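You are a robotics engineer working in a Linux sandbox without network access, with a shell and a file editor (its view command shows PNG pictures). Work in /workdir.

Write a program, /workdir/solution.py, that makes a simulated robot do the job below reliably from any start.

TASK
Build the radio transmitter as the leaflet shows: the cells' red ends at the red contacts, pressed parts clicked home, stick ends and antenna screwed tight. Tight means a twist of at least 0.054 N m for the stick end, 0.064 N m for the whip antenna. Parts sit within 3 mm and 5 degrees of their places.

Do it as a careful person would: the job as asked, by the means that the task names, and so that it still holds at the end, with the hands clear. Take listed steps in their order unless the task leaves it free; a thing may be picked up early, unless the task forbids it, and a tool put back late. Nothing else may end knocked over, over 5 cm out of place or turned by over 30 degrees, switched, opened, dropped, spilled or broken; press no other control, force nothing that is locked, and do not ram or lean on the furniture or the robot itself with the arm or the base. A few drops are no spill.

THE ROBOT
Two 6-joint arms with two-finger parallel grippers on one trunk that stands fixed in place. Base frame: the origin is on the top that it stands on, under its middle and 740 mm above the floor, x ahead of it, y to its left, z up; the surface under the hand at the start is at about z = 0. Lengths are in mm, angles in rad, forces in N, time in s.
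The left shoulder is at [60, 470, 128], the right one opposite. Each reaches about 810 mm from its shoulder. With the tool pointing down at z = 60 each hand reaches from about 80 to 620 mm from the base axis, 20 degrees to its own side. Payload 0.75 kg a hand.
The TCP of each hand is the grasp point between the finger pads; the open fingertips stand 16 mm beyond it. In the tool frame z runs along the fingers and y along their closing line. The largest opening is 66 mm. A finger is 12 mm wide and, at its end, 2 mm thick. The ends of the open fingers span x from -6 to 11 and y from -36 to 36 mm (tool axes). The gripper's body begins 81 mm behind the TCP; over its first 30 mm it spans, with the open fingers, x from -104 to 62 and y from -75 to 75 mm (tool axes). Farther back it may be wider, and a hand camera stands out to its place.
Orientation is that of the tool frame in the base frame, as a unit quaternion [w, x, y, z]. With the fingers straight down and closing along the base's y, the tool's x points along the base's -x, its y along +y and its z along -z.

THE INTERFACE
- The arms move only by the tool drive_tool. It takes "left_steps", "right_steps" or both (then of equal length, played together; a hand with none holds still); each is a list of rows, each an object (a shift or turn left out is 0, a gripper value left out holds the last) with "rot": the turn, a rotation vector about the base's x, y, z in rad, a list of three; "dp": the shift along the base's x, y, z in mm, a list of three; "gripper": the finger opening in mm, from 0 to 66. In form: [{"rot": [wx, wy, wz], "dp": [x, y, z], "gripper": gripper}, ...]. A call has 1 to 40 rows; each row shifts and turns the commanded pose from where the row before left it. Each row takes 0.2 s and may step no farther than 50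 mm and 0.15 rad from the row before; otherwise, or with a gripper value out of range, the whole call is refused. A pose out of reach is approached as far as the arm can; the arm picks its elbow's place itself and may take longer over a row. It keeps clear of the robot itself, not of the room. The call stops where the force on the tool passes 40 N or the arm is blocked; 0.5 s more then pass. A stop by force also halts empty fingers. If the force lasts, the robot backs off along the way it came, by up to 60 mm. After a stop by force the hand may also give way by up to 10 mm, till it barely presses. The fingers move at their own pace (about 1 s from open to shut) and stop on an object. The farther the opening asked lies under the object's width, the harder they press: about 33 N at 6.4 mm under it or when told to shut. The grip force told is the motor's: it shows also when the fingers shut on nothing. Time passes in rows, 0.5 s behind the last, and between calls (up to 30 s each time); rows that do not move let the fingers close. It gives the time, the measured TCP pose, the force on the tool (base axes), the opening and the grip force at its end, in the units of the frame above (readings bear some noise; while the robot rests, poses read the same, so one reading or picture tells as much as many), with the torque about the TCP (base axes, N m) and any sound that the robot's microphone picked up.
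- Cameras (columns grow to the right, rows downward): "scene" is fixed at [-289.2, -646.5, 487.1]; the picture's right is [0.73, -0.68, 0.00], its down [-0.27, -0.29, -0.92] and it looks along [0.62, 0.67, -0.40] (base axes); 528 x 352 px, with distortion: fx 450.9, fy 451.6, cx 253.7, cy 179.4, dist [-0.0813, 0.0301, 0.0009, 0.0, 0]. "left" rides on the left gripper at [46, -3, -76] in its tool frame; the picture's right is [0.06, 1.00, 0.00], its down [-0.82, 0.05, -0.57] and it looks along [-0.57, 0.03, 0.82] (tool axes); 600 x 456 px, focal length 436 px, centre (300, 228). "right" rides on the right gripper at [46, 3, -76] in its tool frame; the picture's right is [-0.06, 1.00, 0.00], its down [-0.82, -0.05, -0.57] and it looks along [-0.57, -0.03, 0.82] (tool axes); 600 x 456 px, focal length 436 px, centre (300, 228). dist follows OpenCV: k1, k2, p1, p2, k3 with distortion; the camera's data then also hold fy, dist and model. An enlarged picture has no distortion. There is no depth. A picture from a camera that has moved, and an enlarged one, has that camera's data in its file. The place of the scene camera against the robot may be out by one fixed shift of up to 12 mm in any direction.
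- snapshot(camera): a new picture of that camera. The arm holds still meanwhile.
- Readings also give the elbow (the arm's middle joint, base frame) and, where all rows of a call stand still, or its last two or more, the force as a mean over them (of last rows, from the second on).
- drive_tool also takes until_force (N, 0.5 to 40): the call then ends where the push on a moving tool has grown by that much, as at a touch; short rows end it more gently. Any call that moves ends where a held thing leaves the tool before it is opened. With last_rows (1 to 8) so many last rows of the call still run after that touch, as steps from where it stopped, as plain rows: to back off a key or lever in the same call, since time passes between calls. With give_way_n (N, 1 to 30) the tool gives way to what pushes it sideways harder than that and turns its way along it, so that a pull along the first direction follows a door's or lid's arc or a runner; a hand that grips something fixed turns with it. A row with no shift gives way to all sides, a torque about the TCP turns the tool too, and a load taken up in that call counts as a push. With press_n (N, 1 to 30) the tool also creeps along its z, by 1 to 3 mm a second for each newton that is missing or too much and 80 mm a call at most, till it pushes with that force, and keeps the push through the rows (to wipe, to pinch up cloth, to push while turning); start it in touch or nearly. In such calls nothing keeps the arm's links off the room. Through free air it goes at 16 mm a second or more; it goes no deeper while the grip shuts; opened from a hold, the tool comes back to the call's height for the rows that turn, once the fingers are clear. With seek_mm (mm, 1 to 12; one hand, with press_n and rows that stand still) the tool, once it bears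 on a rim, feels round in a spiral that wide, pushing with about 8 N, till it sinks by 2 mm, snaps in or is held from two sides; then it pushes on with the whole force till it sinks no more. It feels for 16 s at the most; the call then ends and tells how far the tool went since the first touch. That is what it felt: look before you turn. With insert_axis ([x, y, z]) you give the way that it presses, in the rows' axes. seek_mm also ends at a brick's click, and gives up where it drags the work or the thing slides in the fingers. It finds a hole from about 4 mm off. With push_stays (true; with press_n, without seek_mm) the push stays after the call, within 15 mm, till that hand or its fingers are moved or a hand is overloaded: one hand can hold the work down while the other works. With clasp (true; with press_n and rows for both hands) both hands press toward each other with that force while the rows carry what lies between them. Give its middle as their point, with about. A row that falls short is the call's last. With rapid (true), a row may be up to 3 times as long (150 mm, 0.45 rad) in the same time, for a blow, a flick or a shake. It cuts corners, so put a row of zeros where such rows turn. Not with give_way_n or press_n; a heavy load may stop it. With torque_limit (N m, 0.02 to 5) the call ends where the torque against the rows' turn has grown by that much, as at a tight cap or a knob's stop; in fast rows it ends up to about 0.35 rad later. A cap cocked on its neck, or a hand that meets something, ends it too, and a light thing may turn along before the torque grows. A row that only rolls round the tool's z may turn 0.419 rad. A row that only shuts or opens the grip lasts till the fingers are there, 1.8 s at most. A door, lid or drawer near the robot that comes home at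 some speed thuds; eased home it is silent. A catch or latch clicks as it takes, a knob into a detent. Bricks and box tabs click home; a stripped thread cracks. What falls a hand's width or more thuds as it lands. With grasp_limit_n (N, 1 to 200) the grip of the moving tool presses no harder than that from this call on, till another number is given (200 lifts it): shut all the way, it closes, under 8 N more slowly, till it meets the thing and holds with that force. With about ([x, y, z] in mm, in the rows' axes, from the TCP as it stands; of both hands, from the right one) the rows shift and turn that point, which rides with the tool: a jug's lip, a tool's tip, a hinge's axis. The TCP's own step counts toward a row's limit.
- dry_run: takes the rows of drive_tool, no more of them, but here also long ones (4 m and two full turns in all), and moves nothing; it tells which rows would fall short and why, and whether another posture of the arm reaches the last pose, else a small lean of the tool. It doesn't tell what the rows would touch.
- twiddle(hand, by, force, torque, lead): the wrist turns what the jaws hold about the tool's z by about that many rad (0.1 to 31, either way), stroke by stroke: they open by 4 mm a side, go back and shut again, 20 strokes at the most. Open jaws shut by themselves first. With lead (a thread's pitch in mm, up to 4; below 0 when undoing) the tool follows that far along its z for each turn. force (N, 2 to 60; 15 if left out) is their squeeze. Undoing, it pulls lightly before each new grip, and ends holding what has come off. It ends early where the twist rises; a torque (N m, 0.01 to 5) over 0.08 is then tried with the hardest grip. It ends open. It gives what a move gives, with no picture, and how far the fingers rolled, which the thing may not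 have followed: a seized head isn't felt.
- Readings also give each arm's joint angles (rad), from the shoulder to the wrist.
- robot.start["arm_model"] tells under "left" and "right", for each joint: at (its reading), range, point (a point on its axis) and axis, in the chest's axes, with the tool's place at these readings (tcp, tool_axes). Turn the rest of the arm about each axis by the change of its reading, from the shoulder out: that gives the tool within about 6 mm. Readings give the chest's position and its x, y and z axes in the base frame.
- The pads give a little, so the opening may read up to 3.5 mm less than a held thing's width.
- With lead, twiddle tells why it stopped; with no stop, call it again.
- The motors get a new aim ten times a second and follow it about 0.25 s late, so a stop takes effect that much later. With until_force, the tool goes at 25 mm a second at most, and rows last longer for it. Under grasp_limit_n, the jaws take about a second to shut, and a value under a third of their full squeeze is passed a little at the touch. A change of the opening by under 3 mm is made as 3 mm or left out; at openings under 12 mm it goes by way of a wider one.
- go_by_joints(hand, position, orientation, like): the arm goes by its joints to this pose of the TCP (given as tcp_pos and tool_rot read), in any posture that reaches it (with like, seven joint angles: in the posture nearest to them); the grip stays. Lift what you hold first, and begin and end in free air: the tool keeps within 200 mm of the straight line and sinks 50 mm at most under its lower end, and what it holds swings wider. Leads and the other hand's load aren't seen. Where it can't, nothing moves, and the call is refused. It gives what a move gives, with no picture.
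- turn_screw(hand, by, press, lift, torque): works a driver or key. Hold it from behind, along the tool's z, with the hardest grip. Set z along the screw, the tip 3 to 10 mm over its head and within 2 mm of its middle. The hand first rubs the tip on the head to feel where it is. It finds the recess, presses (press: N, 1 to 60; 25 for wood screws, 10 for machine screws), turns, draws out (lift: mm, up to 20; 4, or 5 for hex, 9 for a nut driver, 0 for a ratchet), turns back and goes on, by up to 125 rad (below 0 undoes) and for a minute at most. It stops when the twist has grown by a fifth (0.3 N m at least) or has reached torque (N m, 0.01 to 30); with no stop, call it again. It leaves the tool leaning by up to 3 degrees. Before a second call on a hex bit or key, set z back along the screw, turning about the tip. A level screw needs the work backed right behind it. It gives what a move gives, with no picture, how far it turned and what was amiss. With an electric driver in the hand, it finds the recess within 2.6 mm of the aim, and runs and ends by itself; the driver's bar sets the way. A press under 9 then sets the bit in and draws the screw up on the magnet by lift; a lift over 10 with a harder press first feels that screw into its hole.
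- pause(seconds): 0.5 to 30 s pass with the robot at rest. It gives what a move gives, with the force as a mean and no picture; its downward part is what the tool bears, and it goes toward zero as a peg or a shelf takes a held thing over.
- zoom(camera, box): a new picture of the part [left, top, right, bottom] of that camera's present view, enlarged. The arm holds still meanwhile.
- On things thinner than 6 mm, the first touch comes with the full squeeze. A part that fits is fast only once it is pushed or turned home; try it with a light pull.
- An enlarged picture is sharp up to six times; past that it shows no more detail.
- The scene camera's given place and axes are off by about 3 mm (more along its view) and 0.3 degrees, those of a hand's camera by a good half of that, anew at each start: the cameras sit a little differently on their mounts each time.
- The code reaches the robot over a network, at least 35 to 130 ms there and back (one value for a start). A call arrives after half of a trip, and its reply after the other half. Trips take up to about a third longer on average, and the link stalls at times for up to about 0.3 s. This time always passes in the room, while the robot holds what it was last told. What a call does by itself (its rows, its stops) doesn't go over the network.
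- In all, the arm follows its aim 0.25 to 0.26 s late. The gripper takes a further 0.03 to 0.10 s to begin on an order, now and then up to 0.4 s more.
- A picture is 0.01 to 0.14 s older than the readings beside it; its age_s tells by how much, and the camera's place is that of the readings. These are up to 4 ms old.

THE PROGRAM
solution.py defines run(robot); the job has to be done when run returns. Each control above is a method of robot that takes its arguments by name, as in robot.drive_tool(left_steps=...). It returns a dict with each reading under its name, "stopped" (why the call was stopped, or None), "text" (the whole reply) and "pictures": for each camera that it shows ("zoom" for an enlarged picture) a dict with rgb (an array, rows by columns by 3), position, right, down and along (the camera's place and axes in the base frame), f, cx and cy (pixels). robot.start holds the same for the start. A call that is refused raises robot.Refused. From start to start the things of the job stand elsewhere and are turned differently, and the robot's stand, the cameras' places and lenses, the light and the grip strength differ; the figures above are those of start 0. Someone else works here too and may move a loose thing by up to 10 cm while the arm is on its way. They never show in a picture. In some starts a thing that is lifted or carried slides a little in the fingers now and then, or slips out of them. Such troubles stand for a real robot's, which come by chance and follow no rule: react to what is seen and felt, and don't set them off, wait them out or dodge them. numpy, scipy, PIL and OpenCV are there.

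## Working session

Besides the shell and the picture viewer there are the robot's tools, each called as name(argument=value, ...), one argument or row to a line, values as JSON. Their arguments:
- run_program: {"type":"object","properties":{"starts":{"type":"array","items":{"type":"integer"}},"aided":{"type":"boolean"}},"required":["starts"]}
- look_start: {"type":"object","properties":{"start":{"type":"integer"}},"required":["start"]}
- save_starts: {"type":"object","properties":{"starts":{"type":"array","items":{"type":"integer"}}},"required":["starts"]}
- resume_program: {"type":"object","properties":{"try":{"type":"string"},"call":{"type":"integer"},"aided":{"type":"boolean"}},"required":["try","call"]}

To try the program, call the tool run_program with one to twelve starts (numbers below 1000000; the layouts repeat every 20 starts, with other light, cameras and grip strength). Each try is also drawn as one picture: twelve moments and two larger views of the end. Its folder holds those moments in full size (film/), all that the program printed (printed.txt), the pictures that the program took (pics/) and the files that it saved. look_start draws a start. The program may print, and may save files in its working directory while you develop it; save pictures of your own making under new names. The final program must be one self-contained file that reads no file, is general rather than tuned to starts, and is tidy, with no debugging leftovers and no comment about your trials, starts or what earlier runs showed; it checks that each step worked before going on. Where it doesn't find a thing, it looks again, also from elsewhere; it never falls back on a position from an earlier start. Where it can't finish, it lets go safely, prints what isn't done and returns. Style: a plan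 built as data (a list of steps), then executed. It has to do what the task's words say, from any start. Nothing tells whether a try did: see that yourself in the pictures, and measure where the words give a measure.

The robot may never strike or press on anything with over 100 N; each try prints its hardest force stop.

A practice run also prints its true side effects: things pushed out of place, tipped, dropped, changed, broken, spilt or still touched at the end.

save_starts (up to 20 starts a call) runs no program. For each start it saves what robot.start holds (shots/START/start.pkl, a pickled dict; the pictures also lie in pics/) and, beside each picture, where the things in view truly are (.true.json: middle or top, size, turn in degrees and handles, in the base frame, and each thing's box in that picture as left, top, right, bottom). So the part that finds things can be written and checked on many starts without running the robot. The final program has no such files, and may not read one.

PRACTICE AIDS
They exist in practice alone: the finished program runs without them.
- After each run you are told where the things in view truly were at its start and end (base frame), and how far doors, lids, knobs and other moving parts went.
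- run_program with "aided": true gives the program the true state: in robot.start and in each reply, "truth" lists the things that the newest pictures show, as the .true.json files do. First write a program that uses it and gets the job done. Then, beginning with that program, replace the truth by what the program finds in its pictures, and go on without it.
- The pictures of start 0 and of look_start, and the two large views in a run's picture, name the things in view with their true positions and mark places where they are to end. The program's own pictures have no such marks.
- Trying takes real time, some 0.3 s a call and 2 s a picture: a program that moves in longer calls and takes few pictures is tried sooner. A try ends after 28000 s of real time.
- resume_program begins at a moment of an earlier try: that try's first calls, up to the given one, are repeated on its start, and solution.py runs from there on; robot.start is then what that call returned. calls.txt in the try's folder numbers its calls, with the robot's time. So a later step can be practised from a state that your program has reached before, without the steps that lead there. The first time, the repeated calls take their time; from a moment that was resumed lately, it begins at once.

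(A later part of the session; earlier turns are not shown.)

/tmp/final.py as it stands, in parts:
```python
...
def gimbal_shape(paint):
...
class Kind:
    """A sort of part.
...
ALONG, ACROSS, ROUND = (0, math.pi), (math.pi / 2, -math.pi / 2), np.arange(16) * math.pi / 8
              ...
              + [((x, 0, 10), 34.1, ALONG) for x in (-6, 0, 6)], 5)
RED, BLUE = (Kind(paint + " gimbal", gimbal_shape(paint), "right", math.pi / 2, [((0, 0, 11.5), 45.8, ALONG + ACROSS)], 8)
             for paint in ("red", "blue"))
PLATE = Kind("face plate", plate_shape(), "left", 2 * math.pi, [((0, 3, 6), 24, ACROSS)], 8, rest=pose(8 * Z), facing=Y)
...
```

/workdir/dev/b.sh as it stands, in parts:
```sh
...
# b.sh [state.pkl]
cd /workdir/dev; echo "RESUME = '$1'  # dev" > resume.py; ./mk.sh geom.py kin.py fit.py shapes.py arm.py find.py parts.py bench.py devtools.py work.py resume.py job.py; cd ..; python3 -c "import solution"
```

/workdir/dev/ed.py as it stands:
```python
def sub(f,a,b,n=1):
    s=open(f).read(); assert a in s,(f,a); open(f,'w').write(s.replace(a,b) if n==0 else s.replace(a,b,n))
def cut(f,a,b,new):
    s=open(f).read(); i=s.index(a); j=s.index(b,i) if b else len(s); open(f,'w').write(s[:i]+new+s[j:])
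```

```bash
cd /workdir; sed -n 1680,2020p solution.py
```

```text
            at = x + 1j * y + complex(*seat[:2, 3]) * np.exp(1j * yaw) - complex(*SHOULDER[arm.side][:2])
            swing_left = (LIMITS[1, 0] - np.abs(np.angle(at) - arm.bias[0])) * np.abs(at)
            roll = np.abs(wrap(heading(-kind.facing) + yaw - np.angle(at))) * kind.facing.any()
            roll_left = 150 * (LIMITS[1, 5] - abs(arm.bias[5]) - roll)
            margins.append(np.min([564 - np.abs(at), swing_left, roll_left, 350 - at.real], axis=0))
        return np.array(margins)

    def reach(self, places, seats):
        """What places are worth: the next seat counts most, then the worst one, but little beyond a fair margin."""
        ease = self.ease(places, seats)
        worst = ease.min(0)
        return np.minimum(worst, 12 + 0.25 * np.minimum(worst, 30)) + 3 * np.minimum(ease[0] - 10, 0) \
            + 0.4 * np.minimum(ease, 60).mean(0)

    def best_place(self, seats, keep_off=None):
        """The case's place (x, y, yaw) with the seats within reach and room round it, most of all at keep_off."""
        for arm in self.arms:
            if arm.stale and not arm.held:
                self.survey(arm)
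        places = np.array(list(product(range(180, 335, 5), range(-110, 110, 5), np.radians(range(0, 360, 10)))))
        open_space, space = self.open_space(), 30.0
        if keep_off is not None:
            open_space = np.minimum(open_space, np.linalg.norm(TABLE[..., :2] - keep_off[:2], axis=-1) - 36)
        origin, turn = places[:, 0] + 1j * places[:, 1] - complex(*TABLE[0, 0, :2]), np.exp(1j * places[:, 2])
        for x, y in product(np.linspace(-94, 94, 25), np.linspace(-66, 66, 19)):
            under = np.round((origin + complex(x, y) * turn) / 3)
            space = np.minimum(space, open_space[under.imag.astype(int), np.maximum(under.real.astype(int), 0)])
        best = (self.reach(places, seats) + 0.5 * space - 200 * (space < 4)).argmax()
        return places[best]

    def move_case(self, place):
        """Lifts the case to a place (x, y, yaw), and has the free hands study it there."""
        goal = flat(*place[:2], self.case[2, 3], place[2])
        kind = Kind("case", self.solids, None, 2 * math.pi, BOSS_GRIPS if PLATE in self.mounted else WALL_GRIPS, 0)
        options = [(min(arm.comfort(at @ grasp, 40) for at in (self.case, goal)) - 0.2 * abs(grasp[2, 0])
                    - 0.002 * abs(grasp[0, 3]) - 0.2 * bool(arm.held), arm, grasp, width)
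                   for arm in self.arms for grasp, width in kind.grasps()]
        _, arm, grasp, width = max(options, key=lambda o: o[0])
        if self.use(arm).held:
            self.put_aside(arm)
        part = Part(kind, self.case, spread(1.5, 0.5))
        self.pick(arm, part, grasp, width)
        self.set_down(arm, goal, 32)
        self.case = part.place
        self.study_case(arm, [(1.1, 0.1), (-1.1, 0.1)])
        if not self.other(arm).held:
            before = self.case
            self.study_case(self.other(arm), [(1.1, 0.1), (-1.1, 0.1)])
            self.align(self.other(arm), before)


# ---------------------------------------------------------------- building

ROLL_RANGE = 2.7  # the wrist screws from minus this to plus this
FREE_RUN, THREAD = 15.8, 19.5  # the threads are three turns long: they end between so many rad and so many


class Builder(Worker):
    """The plan's actions. Each checks its work and raises Trouble if that is amiss."""

    def __init__(self, robot):
        super().__init__(robot)
        self.placed = None  # the part that is in its seat but not yet finished and checked

    def hand(self, side):
        return self.use(self.arms[side == "right"])

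    def learn(self, side):
        arm, before = self.hand(side), self.case
        self.study_case(arm, [(1.5, 0.5), (-1.5, 0.5), (0, 0.1), (2.4, 0.1), (-2.4, 0.1)])
        if self.other(arm).sightings:
            self.align(arm, before)
        self.survey(arm)

    def free_seats(self):
        """What is still to be mounted, in its order: (arm, kind, seat)."""
        steps = [step.details for step in PLAN if "seat" in step.details][sum(map(len, self.mounted.values())):]
        return [(self.arms[step["kind"].side == "right"], step["kind"], step["seat"]) for step in steps]

    def settle_case(self, margin):
        """Has the case where the arms reach all of its free seats with that margin, or as nearly as there is room."""
        seats = self.free_seats()
        for _ in range(3):
            now = *self.case[:2, 3], heading(self.case[:3, 0])
            if self.ease(now, seats).min() > margin:
                return
            goal = self.best_place(seats)
            if self.reach(goal, seats) < self.reach(now, seats) + 5:
                return
            self.move_case(goal)

    def fetch(self, arm, kind, seat):
        """Gets a part into the hand so that it can go to its seat."""
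        if arm.held:
            return
        self.settle_case(0)
        kinds = [kind, LYING[kind]] if kind in LYING else [kind]
        part = self.locate(self.use(arm), kinds)
        if self.hemmed_in(part):
            self.move_case(self.best_place(self.free_seats(), part.place[:3, 3]))
            part = self.locate(self.use(arm), kinds)
        for attempt in range(6):
            if part.kind is not kind:
                part = (self.stand_up if part.kind.axle else self.lay_down)(arm, part, kind)
                continue
            score, grasp, width, turned_seat = self.choose(arm, part, seat)
            alone, easy, easy_width = self.grasps(arm, part)[0]
            if score > (alone - 0.25 if attempt < 2 else min(alone - 0.25, -0.6)):
                part.seat = turned_seat
                return self.pick(arm, part, grasp, width)
            serving = sorted(((self.fitting(arm, kind, seat, *way)[0], way[0]) for way in kind.grasps()),
                             key=lambda s: -s[0])[:6]
            place = self.bare_spot(arm, part, easy, easy_width, kind.rest,
                                   lambda at: max(score + arm.comfort(at @ grasp) for score, grasp in serving))
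            part = self.restage(arm, part, easy, easy_width, place, kinds)
        raise Trouble("the %s can't be taken the right way" % kind.name)

    def insert(self, arm, force):
        """Brings the held part to its seat and pushes it in."""
        part = arm.held
        entered = max(3.5, part.kind.entry * 0.55)
        for _ in range(2):
            arm.heard = []
            height = arm.press(self.present(arm, part.seat)[2, 3], entered, force)
            if height < entered or arm.clicked():
                return
            arm.shift((part.kind.entry + 20) * Z, pace=5)
        self.missed.append((inv(self.case) @ arm.tool)[:3, 0])
        raise Trouble("the %s doesn't enter its seat" % part.kind.name)

    def click_in(self, kind, seat):
        arm = self.hand(kind.side)
        if not self.placed:
            self.fetch(arm, kind, seat)
            self.insert(arm, 34)
            if not arm.clicked() and arm.width > arm.held.width - 2.5:
                arm.press(arm.tool[2, 3], 4, 40)
            self.release(arm, 6, 35)
            if not arm.clicked():
                self.give_up_part(arm, "doesn't click home")
        self.finish(arm, 4, 7)

    def lay_in(self, kind, seat):
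        arm = self.hand(kind.side)
        if not self.placed:
            self.fetch(arm, kind, seat)
            self.insert(arm, 12)
            self.release(arm, 6, 35)
        self.finish(arm)

    def screw_on(self, kind, seat, torque):
        arm = self.hand(kind.side)
        if not self.placed:
            self.fetch(arm, kind, seat)
            self.insert(arm, 7)
            arm.floor = max(arm.floor, seat[2, 3] + kind.height + 18)
            self.release(arm, 9, 24)
        part = self.placed
        if not part.tight and not self.sits(arm, raised(part.seat, 1.5), 5, 9):
            self.give_up_part(arm, "doesn't stand on its thread")
        while not part.tight:
            if part.turned > 55:
                raise Trouble("the %s doesn't get tight" % kind.name)
            self.regrip(arm, part)
            self.stroke(arm, part, torque)
        self.finish(arm)

    def release(self, arm, wider, lift):
        self.placed = arm.held
        arm.let_go(self.placed.width + wider, lift)

    def regrip(self, arm, part):
        """Winds the wrist back, sees where the case has crept to, and grips the part on its thread.

        The squeeze is set so that the fingers slip well before the thread could strip.
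        """

        def grasp():
            point, turn = apply(self.case @ part.seat, 5 * Z), grip_turn(0)
            roll = backward(arm.side, pinch(point, turn))[5] - arm.bias[5]
            return pinch(point, turn @ rot(Z * (-ROLL_RANGE - roll)))

        go = arm.move if norm(offset(arm.tool, grasp())[:2]) < 20 else arm.travel
        go(raised(grasp(), 24), opening=part.width + 24)
        self.sight(arm, [(part.solids, self.case @ part.seat)])
        if not arm.descend(grasp(), (14, 7, 3, 0), part.width + 10):
            raise Trouble("the fingers met something beside the %s" % part.kind.name)
        arm.grip(0, 25 if part.turned < 26 else 33)
        if abs(arm.width - part.width) > 3:
            missing = arm.width < 6
            arm.let_go(part.width + 10)
            if missing:
                self.give_up_part(arm, "has left its thread")
            raise Trouble("the fingers missed the %s" % part.kind.name)
        part.in_hand, arm.held = inv(arm.tool) @ self.case @ part.seat, part

    def stroke(self, arm, part, torque):
        """Turns the gripped part through the wrist's range, or till it is tight, and lets go.

        It is tight when a torque over the one wanted has stopped the wrist twice, or when the fingers, which hold
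        more than that, slip round it at the thread's end and so work their way down.
        """
        lead, top = arm.lean(4), 0.0
        while arm.read[5] < ROLL_RANGE - 0.3 and not part.tight:
            roll, ending = arm.read[5], part.turned > FREE_RUN
            stopped = arm.twist(min(0.9 if ending else 1.8, ROLL_RANGE - roll), lead, ending * (torque + 0.02))
            part.turned += arm.read[5] - roll
            part.stops += stopped
            top = max(top, arm.tool[2, 3])
            part.tight = part.stops > 1 or (part.turned > THREAD and top - arm.tool[2, 3] > 2.8)
            if stopped and not part.tight:
                lead = arm.lean(4)
        if not part.tight:
            arm.lean(-4)
        arm.let_go(part.width + 9, 35 if part.tight else 24)

    def give_up_part(self, arm, why):
        """Takes the placed part to be loose again, so that it is looked for on the case."""
        name, self.placed = self.placed.kind.name, None
        arm.lost[name] = self.case[:3, 3]
        raise Trouble("the %s %s" % (name, why))

    def sits(self, arm, seat, shift, tilt):
        """Whether the placed part is within so many mm and degrees of a seat, seen from here or else from above."""
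        kind = self.placed.kind
        for afresh in False, True:
            if afresh:
                middle = apply(self.case @ seat, kind.corners.mean(0))
                goal = arm.gaze(middle, 200, leans=(0.45, 0.3, 0.6), spare=(0, 50))
                arm.travel(arm.tool if goal is None else goal, opening=66)
            self.sight(arm, [(kind.solids, self.case @ seat)])
            place = self.case @ seat
            view = View(arm, kind.box(place, 10))
            found = max((view.fit(kind.solids, place, doubt, spread((2, 2, 1), 2), 5, [(self.solids, self.case)])
                         for doubt in (1, 2.5)), key=lambda f: f.share - 0.06 * norm(offset(place, f.place)[:3]))
            miss = offset(seat, inv(self.case) @ found.place)
            near = norm(miss[:3]) < shift and norm(miss[3:5]) < math.radians(tilt)
            if near and found.share > (0.3 if afresh else 0.45):
                return True
        return False

    def finish(self, arm, shift=3, tilt=5):
        """Checks the placed part and counts it as a piece of the case from now on."""
        kind, seat = self.placed.kind, self.placed.seat
        if not self.sits(arm, seat, shift, tilt):
            self.give_up_part(arm, "doesn't sit right")
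        self.mounted.setdefault(kind, []).append(seat)
        self.solids = self.solids[len(CASE_FLOOR) * (kind is PLATE):] + [solid.moved(seat) for solid in kind.solids]
        self.points = np.vstack([self.points, apply(seat, kind.points)])
        self.placed = None
        self.forget()

    def rise(self, arm):
        """Gets the hand up out of the work; a part that is in its seat stays there."""
        if arm.held and arm.held is self.placed:
            arm.let_go(arm.held.width + 9)
        arm.move(raised(arm.tool, max(0.0, arm.floor + arm.lowest(arm.tool) - arm.tool[2, 3])), pace=15)

    def regroup(self, thorough):
        """After a trouble: gets the hand clear and takes stock. A held part is kept unless it is to be thorough."""
        arm = self.busy
        arm.stale = True
        self.rise(arm)
        if arm.held and arm.held.seat is None:
            self.put_aside(arm)
        if arm.held:
            self.use(self.other(arm))
        else:
            self.find_case(arm)
        for arm in self.arms:
            if arm.held and thorough:
                self.put_aside(self.use(arm))
                self.find_case(arm)
        if self.left.views and self.right.views:
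            self.settle_case(0)

    def withdraw(self):
        """Sets down what the hands still hold, and takes them away from the work."""
        self.rise(self.busy)
        for arm in self.busy, self.other(self.busy):
            if arm.held:
                self.put_aside(arm)
            self.park(arm)


# ---------------------------------------------------------------- the plan


class Step:
    def __init__(self, name, action, **details):
        self.name, self.action, self.details = name, action, details


PLAN = [
    Step("look round with the left hand", Builder.learn, side="left"),
    Step("look round with the right hand", Builder.learn, side="right"),
    Step("set the case within reach", Builder.settle_case, margin=10),
    Step("first cell", Builder.click_in, kind=CELL, seat=flat(-42, -38, 10.3)),
    Step("second cell", Builder.click_in, kind=CELL, seat=flat(42, -38, 10.3)),
    Step("radio module", Builder.click_in, kind=MODULE, seat=flat(0, 16, 6.5)),
    Step("red gimbal", Builder.lay_in, kind=RED, seat=flat(-50, 20, 6.5)),
    Step("blue gimbal", Builder.lay_in, kind=BLUE, seat=flat(50, 20, 6.5)),
    Step("face plate", Builder.click_in, kind=PLATE, seat=flat(0, 0, 30)),
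    Step("screen", Builder.click_in, kind=SCREEN, seat=flat(0, -36, 33.1)),
    Step("first trim knob", Builder.click_in, kind=KNOB, seat=flat(-74, 54, 35)),
    Step("second trim knob", Builder.click_in, kind=KNOB, seat=flat(74, 54, 35)),
    Step("first stick end", Builder.screw_on, kind=STICK, seat=flat(-50, 20, 42.1), torque=0.054),
    Step("second stick end", Builder.screw_on, kind=STICK, seat=flat(50, 20, 42.1), torque=0.054),
    Step("whip antenna", Builder.screw_on, kind=ANTENNA, seat=flat(0, 54, 35.1), torque=0.064),
]
CLEAR_HANDS = Step("clear the hands", Builder.withdraw)
TRIES = 6


def carry_out(builder, step, refusal):
    """Does one step, again after a trouble. False if it can't be done."""
    for attempt in range(TRIES):
        try:
            if attempt and step is not CLEAR_HANDS:
                builder.regroup(thorough=attempt > 1)
            step.action(builder, **step.details)
            return True
        except (Trouble, refusal, ValueError, cv2.error) as trouble:
            print("%s: %s" % (step.name, trouble))
    return False


def run(robot):
    builder, todo = Builder(robot), list(PLAN)
    while todo and carry_out(builder, todo[0], robot.Refused):
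        todo.pop(0)
    if not carry_out(builder, CLEAR_HANDS, robot.Refused):
        todo.append(CLEAR_HANDS)
    print("not done: " + ", ".join(step.name for step in todo) if todo else "the transmitter is built")
```

```bash
cd /workdir/dev; grep -n "RED, BLUE = " -A1 parts.py; python3 - <<'E'
from ed import *
sub('parts.py','''RED, BLUE = (Kind(paint + " gimbal", gimbal_shape(paint), "right", math.pi / 2, [((0, 0, 11.5), 45.8, ALONG + ACROSS)], 8)
             for paint in ("red", "blue"))''','''RED, BLUE = (Kind(paint + " gimbal", gimbal_shape(paint), "right", math.pi / 2,
                  [((0, 0, 11.5), 45.8, ALONG + ACROSS)], 8) for paint in ("red", "blue"))''')
E
python3 final.py /tmp/final.py; cp /tmp/final.py old3/final_058.py; cat b.sh; cat S.sh; ./b.sh; grep -n "RESUME" /workdir/solution.py | head
```

```text
127:RED, BLUE = (Kind(paint + " gimbal", gimbal_shape(paint), "right", math.pi / 2, [((0, 0, 11.5), 45.8, ALONG + ACROSS)], 8)
128-             for paint in ("red", "blue"))
unused local spots score
undefined set()
2013 lines
#!/bin/bash
# b.sh [state.pkl]
cd /workdir/dev; echo "RESUME = '$1'  # dev" > resume.py; ./mk.sh geom.py kin.py fit.py shapes.py arm.py find.py parts.py bench.py devtools.py work.py resume.py job.py; cd ..; python3 -c "import solution"
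#!/bin/bash
# short summary of a run's log
for d in $(for n in "$@"; do ls -d /workdir/runs/$n*; done); do echo "## $d"; python3 - $d <<'P'
import re,sys
out=[]
for l in open(sys.argv[1]+'/log.txt'):
    l=re.sub(r'\s+',' ',l.replace('array','')).replace('[ ','[').replace(' ]',']').strip()
    w=l.split()
    if not w: continue
    if l.startswith('====='): out.append('\n'+l[6:].replace('real ','r').replace('cpu ','c').replace('sim ','s')+':')
    elif w[0]=='TROUBLE': out.append('!!'+l[8:]+'!!')
    elif w[0]=='inspect':
        m=re.search(r'\] (-?[\d.]+) (\d+) \[([^]]*)\] \[([^]]*)\]$',l)
        out.append('I(%s @%s)'%(m[1],','.join(str(round(float(x))) for x in m[3].split())) if m else 'I(none)')
    elif w[0]=='choose': out.append('C(%s/%s)'%(w[1],w[-1]))
    elif w[0]=='hover': m=re.match(r'hover \[([^]]*)\] (\S+)',l); out.append('H(%s|%s)'%(m[1],m[2]))
    elif l.startswith('in hand'):
        v=[float(x) for x in re.search(r'\[([^]]*)\]',l)[1].split()]; big=max(map(abs,v[:3]))>2.2 or max(map(abs,v[3:]))>3
        out.append('h'+w[2]+(str(v) if big else ''))
    elif w[0]=='sight':
        m=re.findall(r'\[([^]]*)\]',l); s=max(map(float,m[0].split())); v=[float(x) for x in m[1].split()]
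        if s<0.55 or max(map(abs,v[:2]))>2.5: out.append('s%.2f%s'%(s,v[:2]))
    elif w[0]=='pressed': out.append('P'+w[1]+('*' if 'snap' in l else ''))
    elif w[0]=='set' and w[1]!='down': v=[float(x) for x in re.search(r'\[([^]]*)\]',l)[1].split()]; out.append('set%s(%.1f,%.0f°)'%(w[1],sum(x*x for x in v[:3])**.5,sum(x*x for x in v[3:5])**.5))
    elif w[0]=='tight?': out.append('T(%s %s)'%(w[1],w[3]))
    elif w[0] in('align','ends','lean','spot','side','holed') or l.startswith(('case ease','case goal','travel short')): out.append('{'+l[:70]+'}')
    elif w[0]=='SAID' and 'snap' not in l and 'as much as was asked' not in l: out.append('<'+l[5:110]+'>')
print(' '.join(out))
P
done
1803:RESUME = ''  # dev
2090:    if RESUME: robot.start = dict(robot.start, pictures=pickle.load(open("/workdir/shots/0/start.pkl", "rb"))["pictures"])  # dev
2092:    if RESUME: builder, more = load_state(robot, RESUME); todo = PLAN[more["n"]:]  # dev
```

run_program(
  starts=[114,115,116,117,118,119,120,122,123,124],
)

```text
start 114: the program ran to its end; ended at 1147 s after 916 calls; force stops 0; side effects: none; picture: runs/058_start114/film.png
truly, at the start (base frame, mm): transmitter case middle [368.0, 73.0, 22.0], turned -165.0 degrees; red gimbal middle [452.0, -161.0, 28.0], turned -90.0 degrees; blue gimbal middle [348.0, -258.0, 28.0], turned -13.0 degrees; face plate middle [369.0, 321.0, 19.0], turned -101.0 degrees; screen middle [260.0, 422.0, 12.0], turned 56.0 degrees; radio module middle [238.0, 331.0, 14.0], turned -12.0 degrees; stick end middle [351.0, -130.0, 12.0], turned 84.0 degrees; trim knob middle [483.0, -266.0, 13.0], turned -79.0 degrees; round cell middle [220.0, -176.0, 9.0], turned 175.0 degrees; stick end middle [369.0, -199.0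, 12.0], turned -111.0 degrees; trim knob middle [242.0, -320.0, 8.0], turned -140.0 degrees; round cell middle [222.0, -265.0, 9.0], turned -3.0 degrees; whip antenna middle [452.0, -307.0, 40.0], turned -90.0 degrees; gimbal tray middle [382.0, -227.0, 8.0], turned -90.0 degrees; face plate tray middle [334.0, 328.0, 7.0], turned -101.0 degrees; transmitter leaflet middle [626.0, 20.0, 133.0], turned -90.0 degrees
truly, at the end (base frame, mm): transmitter case middle [210.0, -40.0, 22.0], turned -149.0 degrees; red gimbal middle [263.0, -32.0, 28.0], turned -150.0 degrees; blue gimbal middle [177.0, -83.0, 28.0], turned 120.0 degrees; face plate middle [210.0, -40.0, 36.0], turned -149.0 degrees; screen middle [191.0, -9.0, 39.0], turned 31.0 degrees; stick end middle [263.0, -32.0, 52.0], turned -151.0 degrees; trim knob middle [174.0, -124.0, 43.0], turned 29.0 degrees; stick end middle [177.0, -83.0, 52.0], turned -84.0 degrees; trim knob middle [301.0, -49.0, 43.0], turned -150.0 degrees; whip antenna middle [237.0, -87.0, 71.0], turned -41.0 degrees; face plate tray middle [333.0, 328.0, 7.0], turned -101.0 degrees; gimbal tray middle [379.0, -228.0, 8.0], turned -91.0 degrees
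first cell: the cell has slid too far in the fingers
the transmitter is built

start 115: the program ran to its end; ended at 274 s after 229 calls; force stops 0; side effects: none; picture: runs/058_start115/film.png
truly, at the start (base frame, mm): transmitter case middle [277.0, -3.0, 22.0], turned -85.0 degrees; red gimbal middle [390.0, -179.0, 28.0], turned -90.0 degrees; blue gimbal middle [390.0, -259.0, 28.0], turned -90.0 degrees; face plate middle [335.0, 242.0, 19.0], turned -99.0 degrees; radio module middle [165.0, 274.0, 9.0], turned 174.0 degrees; stick end middle [342.0, -163.0, 12.0], turned 69.0 degrees; trim knob middle [312.0, -178.0, 13.0], turned -124.0 degrees; stick end middle [294.0, -232.0, 12.0], turned -48.0 degrees; trim knob middle [427.0, -292.0, 13.0], turned -153.0 degrees; round cell middle [176.0, -322.0, 9.0], turned 90.0 degrees; whip antenna middle [390.0, -325.0, 40.0], turned -90.0 degrees; gimbal tray middle [320.0, -245.0, 8.0], turned -90.0 degrees; transmitter leaflet middle [558.0, 19.0, 133.0], turned -89.0 degrees; face plate tray middle [299.0, 248.0, 7.0], turned -99.0 degrees
truly, at the end (base frame, mm): transmitter case middle [256.0, -281.0, 35.0], turned 150.0 degrees; red gimbal middle [390.0, -179.0, 28.0], turned -90.0 degrees; blue gimbal middle [390.0, -259.0, 28.0], turned -90.0 degrees; face plate middle [335.0, 242.0, 19.0], turned -99.0 degrees; screen middle [229.0, 305.0, 12.0], turned -99.0 degrees; radio module middle [165.0, 274.0, 9.0], turned 174.0 degrees; round cell middle [167.0, -181.0, 9.0], turned -178.0 degrees; trim knob middle [427.0, -292.0, 13.0], turned -153.0 degrees; round cell middle [387.0, -430.0, 9.0], turned -179.0 degrees; whip antenna middle [390.0, -325.0, 40.0], turned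 -90.0 degrees; face plate tray middle [299.0, 248.0, 7.0], turned -99.0 degrees; gimbal tray middle [320.0, -245.0, 8.0], turned -90.0 degrees
first cell: the cell doesn't click home
first cell: the case is not where it was
first cell: the case is not to be seen
first cell: the case is not to be seen
first cell: the case is not to be seen
first cell: the case is not to be seen
not done: first cell, second cell, radio module, red gimbal, blue gimbal, face plate, screen, first trim knob, second trim knob, first stick end, second stick end, whip antenna

start 116: the program ran to its end; ended at 920 s after 798 calls; force stops 0; side effects: none; picture: runs/058_start116/film.png
truly, at the start (base frame, mm): transmitter case middle [359.0, 42.0, 22.0], turned 97.0 degrees; red gimbal middle [321.0, -276.0, 28.0], turned 18.0 degrees; blue gimbal middle [422.0, -212.0, 28.0], turned -90.0 degrees; face plate middle [385.0, 308.0, 19.0], turned -93.0 degrees; screen middle [274.0, 359.0, 12.0], turned -93.0 degrees; radio module middle [265.0, 286.0, 14.0], turned -62.0 degrees; stick end middle [322.0, -154.0, 11.0], turned -29.0 degrees; trim knob middle [216.0, -237.0, 8.0], turned 174.0 degrees; round cell middle [217.0, -169.0, 9.0], turned 86.0 degrees; stick end middle [352.0, -168.0, 16.0], turned -90.0 degrees; trim knob middle [216.0, -102.0, 8.0], turned 98.0 degrees; round cell middle [283.0, -191.0, 17.0], turned -84.0 degrees; whip antenna middle [422.0, -278.0, 40.0], turned -90.0 degrees; gimbal tray middle [352.0, -198.0, 8.0], turned -90.0 degrees; transmitter leaflet middle [602.0, 19.0, 133.0], turned -93.0 degrees; face plate tray middle [349.0, 310.0, 7.0], turned -93.0 degrees
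truly, at the end (base frame, mm): transmitter case middle [230.0, -8.0, 22.0], turned 178.0 degrees; red gimbal middle [279.0, -29.0, 28.0], turned 89.0 degrees; blue gimbal middle [179.0, -26.0, 28.0], turned 89.0 degrees; face plate middle [230.0, -8.0, 36.0], turned 178.0 degrees; screen middle [231.0, 28.0, 39.0], turned -2.0 degrees; stick end middle [279.0, -29.0, 52.0], turned -1.0 degrees; trim knob middle [154.0, -59.0, 43.0], turned -35.0 degrees; stick end middle [179.0, -26.0, 52.0], turned 45.0 degrees; trim knob middle [302.0, -64.0, 43.0], turned 77.0 degrees; whip antenna middle [228.0, -61.0, 71.0], turned 173.0 degrees; face plate tray middle [349.0, 310.0, 7.0], turned -93.0 degrees; gimbal tray middle [343.0, -205.0, 8.0], turned -91.0 degrees
second cell: the cell has moved
the transmitter is built

start 117: the program ran to its end; ended at 1105 s after 901 calls; force stops 0; side effects: none; picture: runs/058_start117/film.png
truly, at the start (base frame, mm): transmitter case middle [267.0, 16.0, 22.0], turned -170.0 degrees; red gimbal middle [370.0, -179.0, 28.0], turned -90.0 degrees; blue gimbal middle [304.0, -265.0, 28.0], turned 28.0 degrees; face plate middle [332.0, 284.0, 19.0], turned -81.0 degrees; screen middle [213.0, 310.0, 12.0], turned -81.0 degrees; radio module middle [229.0, 187.0, 14.0], turned 46.0 degrees; trim knob middle [264.0, -347.0, 13.0], turned 12.0 degrees; round cell middle [243.0, -184.0, 14.0], turned -146.0 degrees; stick end middle [300.0, -215.0, 16.0], turned -90.0 degrees; trim knob middle [408.0, -290.0, 13.0], turned 136.0 degrees; round cell middle [203.0, -322.0, 17.0], turned 62.0 degrees; whip antenna middle [370.0, -325.0, 40.0], turned -90.0 degrees; gimbal tray middle [300.0, -245.0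, 8.0], turned -90.0 degrees; transmitter leaflet middle [563.0, 71.0, 133.0], turned -89.0 degrees; face plate tray middle [297.0, 278.0, 7.0], turned -81.0 degrees
truly, at the end (base frame, mm): transmitter case middle [185.0, 2.0, 22.0], turned -90.0 degrees; red gimbal middle [205.0, 52.0, 28.0], turned 89.0 degrees; blue gimbal middle [204.0, -48.0, 28.0], turned 179.0 degrees; face plate middle [185.0, 2.0, 36.0], turned -91.0 degrees; screen middle [149.0, 2.0, 39.0], turned 89.0 degrees; stick end middle [205.0, 52.0, 52.0], turned -71.0 degrees; trim knob middle [238.0, -72.0, 43.0], turned -1.0 degrees; stick end middle [204.0, -48.0, 52.0], turned -160.0 degrees; trim knob middle [239.0, 76.0, 43.0], turned -136.0 degrees; whip antenna middle [239.0, 2.0, 71.0], turned 112.0 degrees; face plate tray middle [297.0, 278.0, 7.0], turned -81.0 degrees; gimbal tray middle [294.0, -254.0, 8.0], turned -90.0 degrees
second trim knob: the fingers don't get hold of the trim knob
the transmitter is built

start 118: the program ran to its end; ended at 964 s after 804 calls; force stops 0; side effects: none; picture: runs/058_start118/film.png
truly, at the start (base frame, mm): transmitter case middle [219.0, 1.0, 22.0], turned -31.0 degrees; red gimbal middle [301.0, -273.0, 28.0], turned 113.0 degrees; blue gimbal middle [384.0, -252.0, 28.0], turned -88.0 degrees; face plate middle [345.0, 297.0, 20.0], turned 173.0 degrees; screen middle [201.0, 286.0, 12.0], turned -89.0 degrees; radio module middle [189.0, 156.0, 14.0], turned 20.0 degrees; stick end middle [311.0, -162.0, 16.0], turned -88.0 degrees; round cell middle [167.0, -189.0, 9.0], turned 95.0 degrees; stick end middle [275.0, -212.0, 12.0], turned 24.0 degrees; trim knob middle [171.0, -362.0, 8.0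], turned -111.0 degrees; round cell middle [208.0, -246.0, 19.0], turned 20.0 degrees; whip antenna middle [386.0, -317.0, 40.0], turned -88.0 degrees; transmitter leaflet middle [554.0, -27.0, 133.0], turned -91.0 degrees; gimbal tray middle [313.0, -240.0, 8.0], turned -88.0 degrees; face plate tray middle [280.0, 242.0, 7.0], turned -89.0 degrees
truly, at the end (base frame, mm): transmitter case middle [258.0, -20.0, 22.0], turned -180.0 degrees; red gimbal middle [308.0, -40.0, 28.0], turned -179.0 degrees; blue gimbal middle [208.0, -40.0, 28.0], turned 89.0 degrees; face plate middle [258.0, -20.0, 36.0], turned -180.0 degrees; screen middle [258.0, 16.0, 39.0], turned 0.0 degrees; stick end middle [208.0, -40.0, 52.0], turned 68.0 degrees; trim knob middle [332.0, -74.0, 43.0], turned 91.0 degrees; stick end middle [308.0, -40.0, 52.0], turned -18.0 degrees; trim knob middle [184.0, -74.0, 43.0], turned -158.0 degrees; whip antenna middle [258.0, -74.0, 71.0], turned -171.0 degrees; face plate tray middle [280.0, 242.0, 7.0], turned -89.0 degrees; gimbal tray middle [308.0, -243.0, 8.0], turned -88.0 degrees
the transmitter is built

start 119: the program ran to its end; ended at 1003 s after 875 calls; force stops 0; side effects: none; picture: runs/058_start119/film.png
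truly, at the start (base frame, mm): transmitter case middle [375.0, -8.0, 22.0], turned 164.0 degrees; red gimbal middle [415.0, -196.0, 28.0], turned -85.0 degrees; blue gimbal middle [422.0, -275.0, 28.0], turned -85.0 degrees; face plate middle [373.0, 226.0, 19.0], turned -99.0 degrees; screen middle [267.0, 288.0, 12.0], turned -99.0 degrees; radio module middle [254.0, 194.0, 14.0], turned -99.0 degrees; stick end middle [362.0, -194.0, 11.0], turned -101.0 degrees; trim knob middle [336.0, -302.0, 13.0], turned -35.0 degrees; round cell middle [240.0, -194.0, 18.0], turned 130.0 degrees; stick end middle [341.0, -225.0, 11.0], turned -55.0 degrees; trim knob middle [467.0, -352.0, 13.0], turned 163.0 degrees; round cell middle [272.0, -424.0, 9.0], turned -175.0 degrees; whip antenna middle [427.0, -341.0, 40.0], turned -85.0 degrees; face plate tray middle [337.0, 231.0, 7.0], turned -99.0 degrees; gimbal tray middle [351.0, -267.0, 8.0], turned -85.0 degrees; transmitter leaflet middle [606.0, -78.0, 133.0], turned -89.0 degrees
truly, at the end (base frame, mm): transmitter case middle [278.0, -17.0, 22.0], turned 163.0 degrees; red gimbal middle [319.0, -51.0, 28.0], turned -107.0 degrees; blue gimbal middle [224.0, -22.0, 28.0], turned 72.0 degrees; face plate middle [278.0, -17.0, 36.0], turned 163.0 degrees; screen middle [288.0, 17.0, 39.0], turned -17.0 degrees; stick end middle [319.0, -51.0, 52.0], turned -61.0 degrees; trim knob middle [191.0, -47.0, 43.0], turned 37.0 degrees; stick end middle [224.0, -22.0, 52.0], turned -85.0 degrees; whip antenna middle [262.0, -69.0, 71.0], turned -31.0 degrees; gimbal tray middle [348.0, -268.0, 8.0], turned -86.0 degrees; face plate tray middle [337.0, 231.0, 7.0], turned -99.0 degrees
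first cell: the cell slipped out of the fingers
the transmitter is built

start 120: the program ran to its end; ended at 942 s after 803 calls; force stops 0; side effects: none; picture: runs/058_start120/film.png
truly, at the start (base frame, mm): transmitter case middle [273.0, 32.0, 22.0], turned 84.0 degrees; red gimbal middle [395.0, -198.0, 28.0], turned -90.0 degrees; blue gimbal middle [318.0, -327.0, 28.0], turned 140.0 degrees; face plate middle [303.0, 302.0, 19.0], turned -74.0 degrees; screen middle [181.0, 314.0, 12.0], turned -74.0 degrees; radio module middle [225.0, 193.0, 14.0], turned 120.0 degrees; stick end middle [325.0, -185.0, 16.0], turned -90.0 degrees; trim knob middle [238.0, -260.0, 13.0], turned 175.0 degrees; round cell middle [169.0, -178.0, 9.0], turned 76.0 degrees; stick end middle [341.0, -229.0, 12.0], turned -171.0 degrees; trim knob middle [433.0, -356.0, 13.0], turned -27.0 degrees; whip antenna middle [395.0, -344.0, 40.0], turned -90.0 degrees; gimbal tray middle [325.0, -263.0, 8.0], turned -90.0 degrees; transmitter leaflet middle [562.0, -17.0, 133.0], turned -90.0 degrees; face plate tray middle [268.0, 292.0, 7.0], turned -74.0 degrees
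truly, at the end (base frame, mm): transmitter case middle [253.0, -20.0, 22.0], turned 89.0 degrees; red gimbal middle [233.0, -70.0, 28.0], turned 0.0 degrees; blue gimbal middle [235.0, 30.0, 28.0], turned -90.0 degrees; face plate middle [253.0, -20.0, 36.0], turned 88.0 degrees; screen middle [289.0, -21.0, 39.0], turned 88.0 degrees; stick end middle [235.0, 30.0, 52.0], turned -25.0 degrees; trim knob middle [201.0, 55.0, 43.0], turned 18.0 degrees; stick end middle [233.0, -70.0, 52.0], turned -73.0 degrees; trim knob middle [198.0, -93.0, 43.0], turned 5.0 degrees; whip antenna middle [199.0, -19.0, 71.0], turned -154.0 degrees; face plate tray middle [268.0, 292.0, 7.0], turned -74.0 degrees; gimbal tray middle [318.0, -268.0, 8.0], turned -90.0 degrees
set the case within reach: the case slipped out of the fingers
the transmitter is built

start 122: the program ran to its end; ended at 1202 s after 993 calls; force stops 0; side effects: none; picture: runs/058_start122/film.png
truly, at the start (base frame, mm): transmitter case middle [202.0, -57.0, 22.0], turned -34.0 degrees; red gimbal middle [341.0, -201.0, 28.0], turned -78.0 degrees; blue gimbal middle [357.0, -280.0, 28.0], turned -78.0 degrees; face plate middle [304.0, 304.0, 18.0], turned 36.0 degrees; screen middle [183.0, 196.0, 12.0], turned 124.0 degrees; radio module middle [223.0, 120.0, 14.0], turned 164.0 degrees; stick end middle [328.0, -166.0, 11.0], turned -85.0 degrees; trim knob middle [430.0, -425.0, 8.0], turned 95.0 degrees; round cell middle [183.0, -214.0, 15.0], turned -132.0 degrees; stick end middle [245.0, -192.0, 11.0], turned -6.0 degrees; trim knob middle [256.0, -338.0, 13.0], turned 59.0 degrees; round cell middle [202.0, -356.0, 14.0], turned -68.0 degrees; whip antenna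 middle [371.0, -344.0, 40.0], turned -78.0 degrees; transmitter leaflet middle [557.0, -11.0, 133.0], turned -91.0 degrees; face plate tray middle [274.0, 212.0, 7.0], turned -76.0 degrees; gimbal tray middle [286.0, -280.0, 8.0], turned -78.0 degrees
truly, at the end (base frame, mm): transmitter case middle [264.0, -24.0, 22.0], turned -180.0 degrees; red gimbal middle [314.0, -44.0, 28.0], turned -1.0 degrees; blue gimbal middle [214.0, -44.0, 28.0], turned -1.0 degrees; face plate middle [264.0, -24.0, 36.0], turned -180.0 degrees; screen middle [264.0, 12.0, 39.0], turned 180.0 degrees; stick end middle [314.0, -44.0, 52.0], turned 18.0 degrees; trim knob middle [338.0, -78.0, 43.0], turned 116.0 degrees; stick end middle [214.0, -44.0, 52.0], turned -136.0 degrees; trim knob middle [190.0, -78.0, 43.0], turned 88.0 degrees; whip antenna middle [264.0, -78.0, 71.0], turned -87.0 degrees; gimbal tray middle [282.0, -282.0, 8.0], turned -78.0 degrees; face plate tray middle [274.0, 212.0, 7.0], turned -76.0 degrees
first cell: the fingers don't get hold of the cell
first stick end: the stick end slipped out of the fingers
second stick end: the stick end has moved
the transmitter is built

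start 123: the program ran to its end; ended at 1023 s after 848 calls; force stops 0; side effects: none; picture: runs/058_start123/film.png
truly, at the start (base frame, mm): transmitter case middle [340.0, 18.0, 22.0], turned -111.0 degrees; red gimbal middle [372.0, -186.0, 28.0], turned -90.0 degrees; blue gimbal middle [289.0, -328.0, 28.0], turned -78.0 degrees; face plate middle [322.0, 282.0, 19.0], turned -104.0 degrees; screen middle [223.0, 354.0, 12.0], turned -104.0 degrees; radio module middle [195.0, 293.0, 14.0], turned -38.0 degrees; stick end middle [268.0, -179.0, 12.0], turned 109.0 degrees; trim knob middle [299.0, -120.0, 8.0], turned -11.0 degrees; round cell middle [203.0, -178.0, 15.0], turned 76.0 degrees; stick end middle [302.0, -222.0, 16.0], turned -90.0 degrees; round cell middle [161.0, -272.0, 9.0], turned -90.0 degrees; whip antenna middle [372.0, -332.0, 40.0], turned -90.0 degrees; transmitter leaflet middle [561.0, 34.0, 133.0], turned -94.0 degrees; face plate tray middle [287.0, 291.0, 7.0], turned -104.0 degrees; gimbal tray middle [302.0, -252.0, 8.0], turned -90.0 degrees
truly, at the end (base frame, mm): transmitter case middle [253.0, -12.0, 22.0], turned -180.0 degrees; red gimbal middle [303.0, -32.0, 28.0], turned 1.0 degrees; blue gimbal middle [203.0, -32.0, 28.0], turned -1.0 degrees; face plate middle [253.0, -12.0, 36.0], turned 180.0 degrees; screen middle [253.0, 24.0, 39.0], turned -1.0 degrees; stick end middle [303.0, -32.0, 52.0], turned -1.0 degrees; trim knob middle [327.0, -66.0, 43.0], turned 59.0 degrees; stick end middle [203.0, -32.0, 52.0], turned 66.0 degrees; trim knob middle [179.0, -66.0, 43.0], turned -90.0 degrees; whip antenna middle [253.0, -66.0, 71.0], turned 179.0 degrees; face plate tray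 middle [287.0, 291.0, 7.0], turned -104.0 degrees; gimbal tray middle [296.0, -256.0, 8.0], turned -90.0 degrees
blue gimbal: the blue gimbal has moved
the transmitter is built

start 124: the program ran to its end; ended at 1605 s after 1275 calls; force stops 0; side effects: none; picture: runs/058_start124/film.png
truly, at the start (base frame, mm): transmitter case middle [346.0, 99.0, 22.0], turned -88.0 degrees; red gimbal middle [377.0, -127.0, 28.0], turned 87.0 degrees; blue gimbal middle [402.0, -213.0, 28.0], turned -93.0 degrees; face plate middle [398.0, 345.0, 19.0], turned -86.0 degrees; screen middle [274.0, 374.0, 12.0], turned -119.0 degrees; stick end middle [298.0, -106.0, 11.0], turned -2.0 degrees; trim knob middle [285.0, -162.0, 13.0], turned -40.0 degrees; stick end middle [359.0, -200.0, 11.0], turned 85.0 degrees; trim knob middle [423.0, -153.0, 13.0], turned 73.0 degrees; round cell middle [222.0, -363.0, 9.0], turned -180.0 degrees; whip antenna middle [399.0, -279.0, 40.0], turned -93.0 degrees; gimbal tray middle [333.0, -196.0, 8.0], turned -93.0 degrees; transmitter leaflet middle [620.0, 109.0, 133.0], turned -90.0 degrees; face plate tray middle [362.0, 343.0, 7.0], turned -86.0 degrees
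truly, at the end (base frame, mm): transmitter case middle [249.0, 80.0, 22.0], turned -164.0 degrees; red gimbal middle [303.0, 75.0, 28.0], turned 106.0 degrees; blue gimbal middle [207.0, 47.0, 28.0], turned 107.0 degrees; face plate middle [249.0, 80.0, 36.0], turned -164.0 degrees; screen middle [240.0, 115.0, 39.0], turned -164.0 degrees; stick end middle [207.0, 47.0, 52.0], turned 17.0 degrees; trim knob middle [193.0, 8.0, 43.0], turned -68.0 degrees; stick end middle [303.0, 75.0, 52.0], turned -101.0 degrees; trim knob middle [336.0, 49.0, 43.0], turned 89.0 degrees; whip antenna middle [264.0, 28.0, 71.0], turned -86.0 degrees; face plate tray middle [362.0, 343.0, 7.0], turned -86.0 degrees; gimbal tray middle [328.0, -198.0, 8.0], turned -93.0 degrees
the transmitter is built
```

```bash
cd /workdir; dev/S.sh 058_start115; tail -60 runs/058_start115/log.txt | cut -c1-260; ls runs/058_start115 runs/058_start115/pics | head -120
```

```text
## /workdir/runs/058_start115

look round with the left hand r0 c0 s0 MB 109: 
look round with the right hand r38 c1 s30.7 MB 184: {align right [9.29 -1.69 -0.01] [0.36 0.75] 0.14 [0.01 0.03 0.04 -1.92 } 
set the case within reach r77 c4 s62.0 MB 233: {case ease -38.4 [272.29 -4.69 -0.63] -85.87} {case goal [250. -15. 90.01] 15.96 21.0} H(7. 7.|0.83) {align left [-0.08 0.64 -0.] [-0.04 0.04] 0.54 [0.36 -0.03 -0.11 -1.5 1} {case ease 17.0 [250.99 -15.65 0.29] 89.84} 
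first cell r138 c6 s109.0 MB 285: I(0.87 @172,-323,-1) C(0.27/0.25) H(4.02 7.|0.93) h0.83 h0.78 P-7.33 !!first cell the cell doesn't click home!! I(0.8 @290,-60,18) C(0.39/0.36) H(5.91 7.|0.79) h0.66 s0.23[0.64, 1.9] !!first cell the case is not where it was!! !!first cell the case is not to be seen!! !!first cell the case is not to be seen!! !!first cell the case is not to be seen!! !!first cell the case is not to be seen!! {spot 0.66 [384. -432. 0.]} 
end r384 c26 s274.1:
   press 0.0 11.73 [289.42 -50.36] [-1.1 -3.5  2.5] 16.8
   press 0.88 11.26 [289.46 -50.29] [-2.4 -4.4  5.7] 16.8
   press 1.43 9.72 [289.93 -50.74] [1.  0.8 7.3] 16.5
   press 2.6 9.3 [290.09 -50.93] [1.8 1.6 6.7] 16.5
   press 3.96 8.61 [290.26 -51.3 ] [-0.8 -3.7  6.9] 16.5
   press 3.7 6.12 [289.99 -51.84] [ 1.5  0.5 11.3] 16.5
   press 4.98 6.11 [290.   -51.91] [ 0.5 -0.2 10.5] 16.5
   press 6.9 5.86 [289.99 -51.94] [ -4.5 -10.6  11.7] 16.5
   press 8.88 5.77 [289.98 -51.94] [-1.  -1.4 15.6] 16.5
   press 10.17 4.82 [289.72 -51.83] [-5.  -8.5 15.9] 16.5
   press 11.81 4.63 [289.69 -51.63] [ -5.3 -12.5  19. ] 16.5
   press 13.88 4.63 [289.77 -51.64] [-2.8 -6.4 21. ] 16.5
   press 16.03 4.64 [289.76 -51.56] [ -3.8 -11.2  20.5] 16.5
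   press 18.09 4.56 [289.76 -51.57] [-1.3 -2.2 24.7] 16.5
   press 19.87 4.17 [289.98 -51.63] [-3.4 -6.8 23.7] 16.8
   press 18.58 0.32 [290.07 -51.43] [-1.4 -3.3 24. ] 16.5
   press 19.39 -0.23 [290.   -51.22] [-1.3 -3.6 28.2] 16.5
   press 15.14 -7.33 [289.92 -50.88] [-3.4 -8.4 19.5] 14.5
pressed -7.33 []
TROUBLE first cell the cell doesn't click home 
case? right 0.49 0.78 322 [250.61 -16.34  -0.27] 90.09
case? right 0.48 0.77 315 [250.76 -16.43  -0.29] 90.07
candidates 12.0 [(np.float64(0.77), 9, array([287., -60.]))]
inspect cell 9 [286.84 -60.24  15.  ] [0.77 0.06 0.8  0.8  0.03 0.78] 0.8 89 [289.73 -59.55  17.54] [ 0.03 -0.03 90.65]
      pic 8
   painted [0.95 0.91]
choose 0.39 17.7 [ 3. -0. 20.] [1. 0. 0.] [1. 0. 0.] pick alone 0.36
hover [5.91 7.  ] 0.79 136 [-0.25  2.38 -0.04  6.29  0.04 -0.51] [289.49 -57.18  17.49] [ 4.98 -4.97 90.04]
      pic 9
   down 15 [ -1.19   0.58 -12.91  -1.58   0.99   0.51] [ 5.1  7.7 -3. ] 0.0
   down 5 [-1.34 -0.01 -3.89 -1.51  1.06  0.44] [ 4.8 10.  -1.7] 0.0
   down 0 [-0.24 -0.23  1.35 -1.41  0.97  0.54] [ 4.2  6.5 -1.1] 0.0
gripped 16.8 17.7 [ 4.9  8.7 -0.4]
in hand 0.66 120 [ 0.18 -0.04  0.56 -0.53 -0.04 -0.18] [-2.23  0.3  21.98] 16.8
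      pic 10
sight [0.12 0.22 0.23] 99 [ 0.64  1.9   0.05 -0.02 -0.   -2.87]
      pic 11
TROUBLE first cell the case is not where it was 
case? left 0.08 0.06 9 [ 196.69 -131.48    0.04] -179.64
case? left 0.08 0.05 8 [ 199.35 -175.92    0.08] -130.76
case? left 0.12 0.11 43 [324.59 236.57  -0.5 ] -99.7
case? left 0.08 0.1 36 [240.05 213.2   -0.93] 170.28
TROUBLE first cell the case is not to be seen 
case? left 0.09 0.08 12 [ 195.97 -133.24    0.02] 179.79
case? left 0.12 0.11 45 [324.64 236.45  -0.2 ] -99.75
case? left 0.08 0.11 37 [240.2  213.49  -0.6 ] 170.09
TROUBLE first cell the case is not to be seen 
case? left 0.09 0.04 6 [ 200.49 -133.06   -0.01] 179.69
case? left 0.11 0.11 44 [324.3  236.74  -0.36] -99.71
case? left 0.08 0.1 35 [239.94 213.95  -0.35] 170.02
TROUBLE first cell the case is not to be seen 
case? left 0.12 0.11 44 [324.6  236.59  -0.54] -99.71
case? left 0.08 0.1 33 [240.3  214.14  -0.48] 169.98
TROUBLE first cell the case is not to be seen 
spot 0.66 [ 384. -432.    0.]
   down 14 [ 1.5  -2.17 -0.24 -0.15 -0.09  0.22] [1.4 0.  3.7] 0.9
   down 9 [-0.33 -0.06  0.2  -0.13  0.03  0.13] [1.7 0.3 2.9] 0.0
   SAID right stopped in row 8 (right hand): the force on the tool changed by as much as was asked; the commanded pose now lies on the row's line, as far along as t
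set down [-0.01  1.08  1.14  0.02  0.03  0.08] [ 0.4  0.  -0.3] stopped in row 8 (right hand): the force on the tool changed by as much as was asked; the commanded pose now lies on the row's line, as far along as the tool got
===== end real 384 cpu 26 sim 274.1
runs/058_start115:
c034.png
calls.txt
film
film.png
log.txt
o001_hover.jpg
o002_inspect.jpg
o003_hover.jpg
o004_hand.jpg
o005_case.jpg
o006_hand.jpg
o007_case.jpg
o008_inspect.jpg
o009_hover.jpg
o010_hand.jpg
o011_case.jpg
pics
printed.txt
rows.txt
solution.py
state_0.pkl
state_1.pkl
state_2.pkl
state_3.pkl

runs/058_start115/pics:
000_left.json
000_left.png
000_right.json
000_right.png
000_scene.json
000_scene.png
003_left.json
003_left.png
006_left.json
006_left.png
008_left.json
008_left.png
011_left.json
011_left.png
013_left.json
013_left.png
016_left.json
016_left.png
018_left.json
018_left.png
021_left.json
021_left.png
023_left.json
023_left.png
025_left.json
025_left.png
028_left.json
028_left.png
030_left.json
030_left.png
034_right.json
034_right.png
036_right.json
036_right.png
039_right.json
039_right.png
041_right.json
041_right.png
043_right.json
043_right.png
046_right.json
046_right.png
048_right.json
048_right.png
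050_right.json
050_right.png
053_right.json
053_right.png
055_right.json
055_right.png
057_right.json
057_right.png
060_right.json
060_right.png
064_zoom.json
064_zoom.png
083_right.json
083_right.png
085_right.json
085_right.png
088_right.json
088_right.png
093_left.json
093_left.png
095_left.json
095_left.png
097_left.json
097_left.png
100_left.json
100_left.png
105_right.json
105_right.png
107_zoom.json
107_zoom.png
111_zoom.json
111_zoom.png
121_zoom.json
121_zoom.png
122_right.json
122_right.png
126_zoom.json
126_zoom.png
127_right.json
127_right.png
159_right.json
159_right.png
161_right.json
161_right.png
163_zoom.json
163_zoom.png
167_zoom.json
167_zoom.png
174_zoom.json
```

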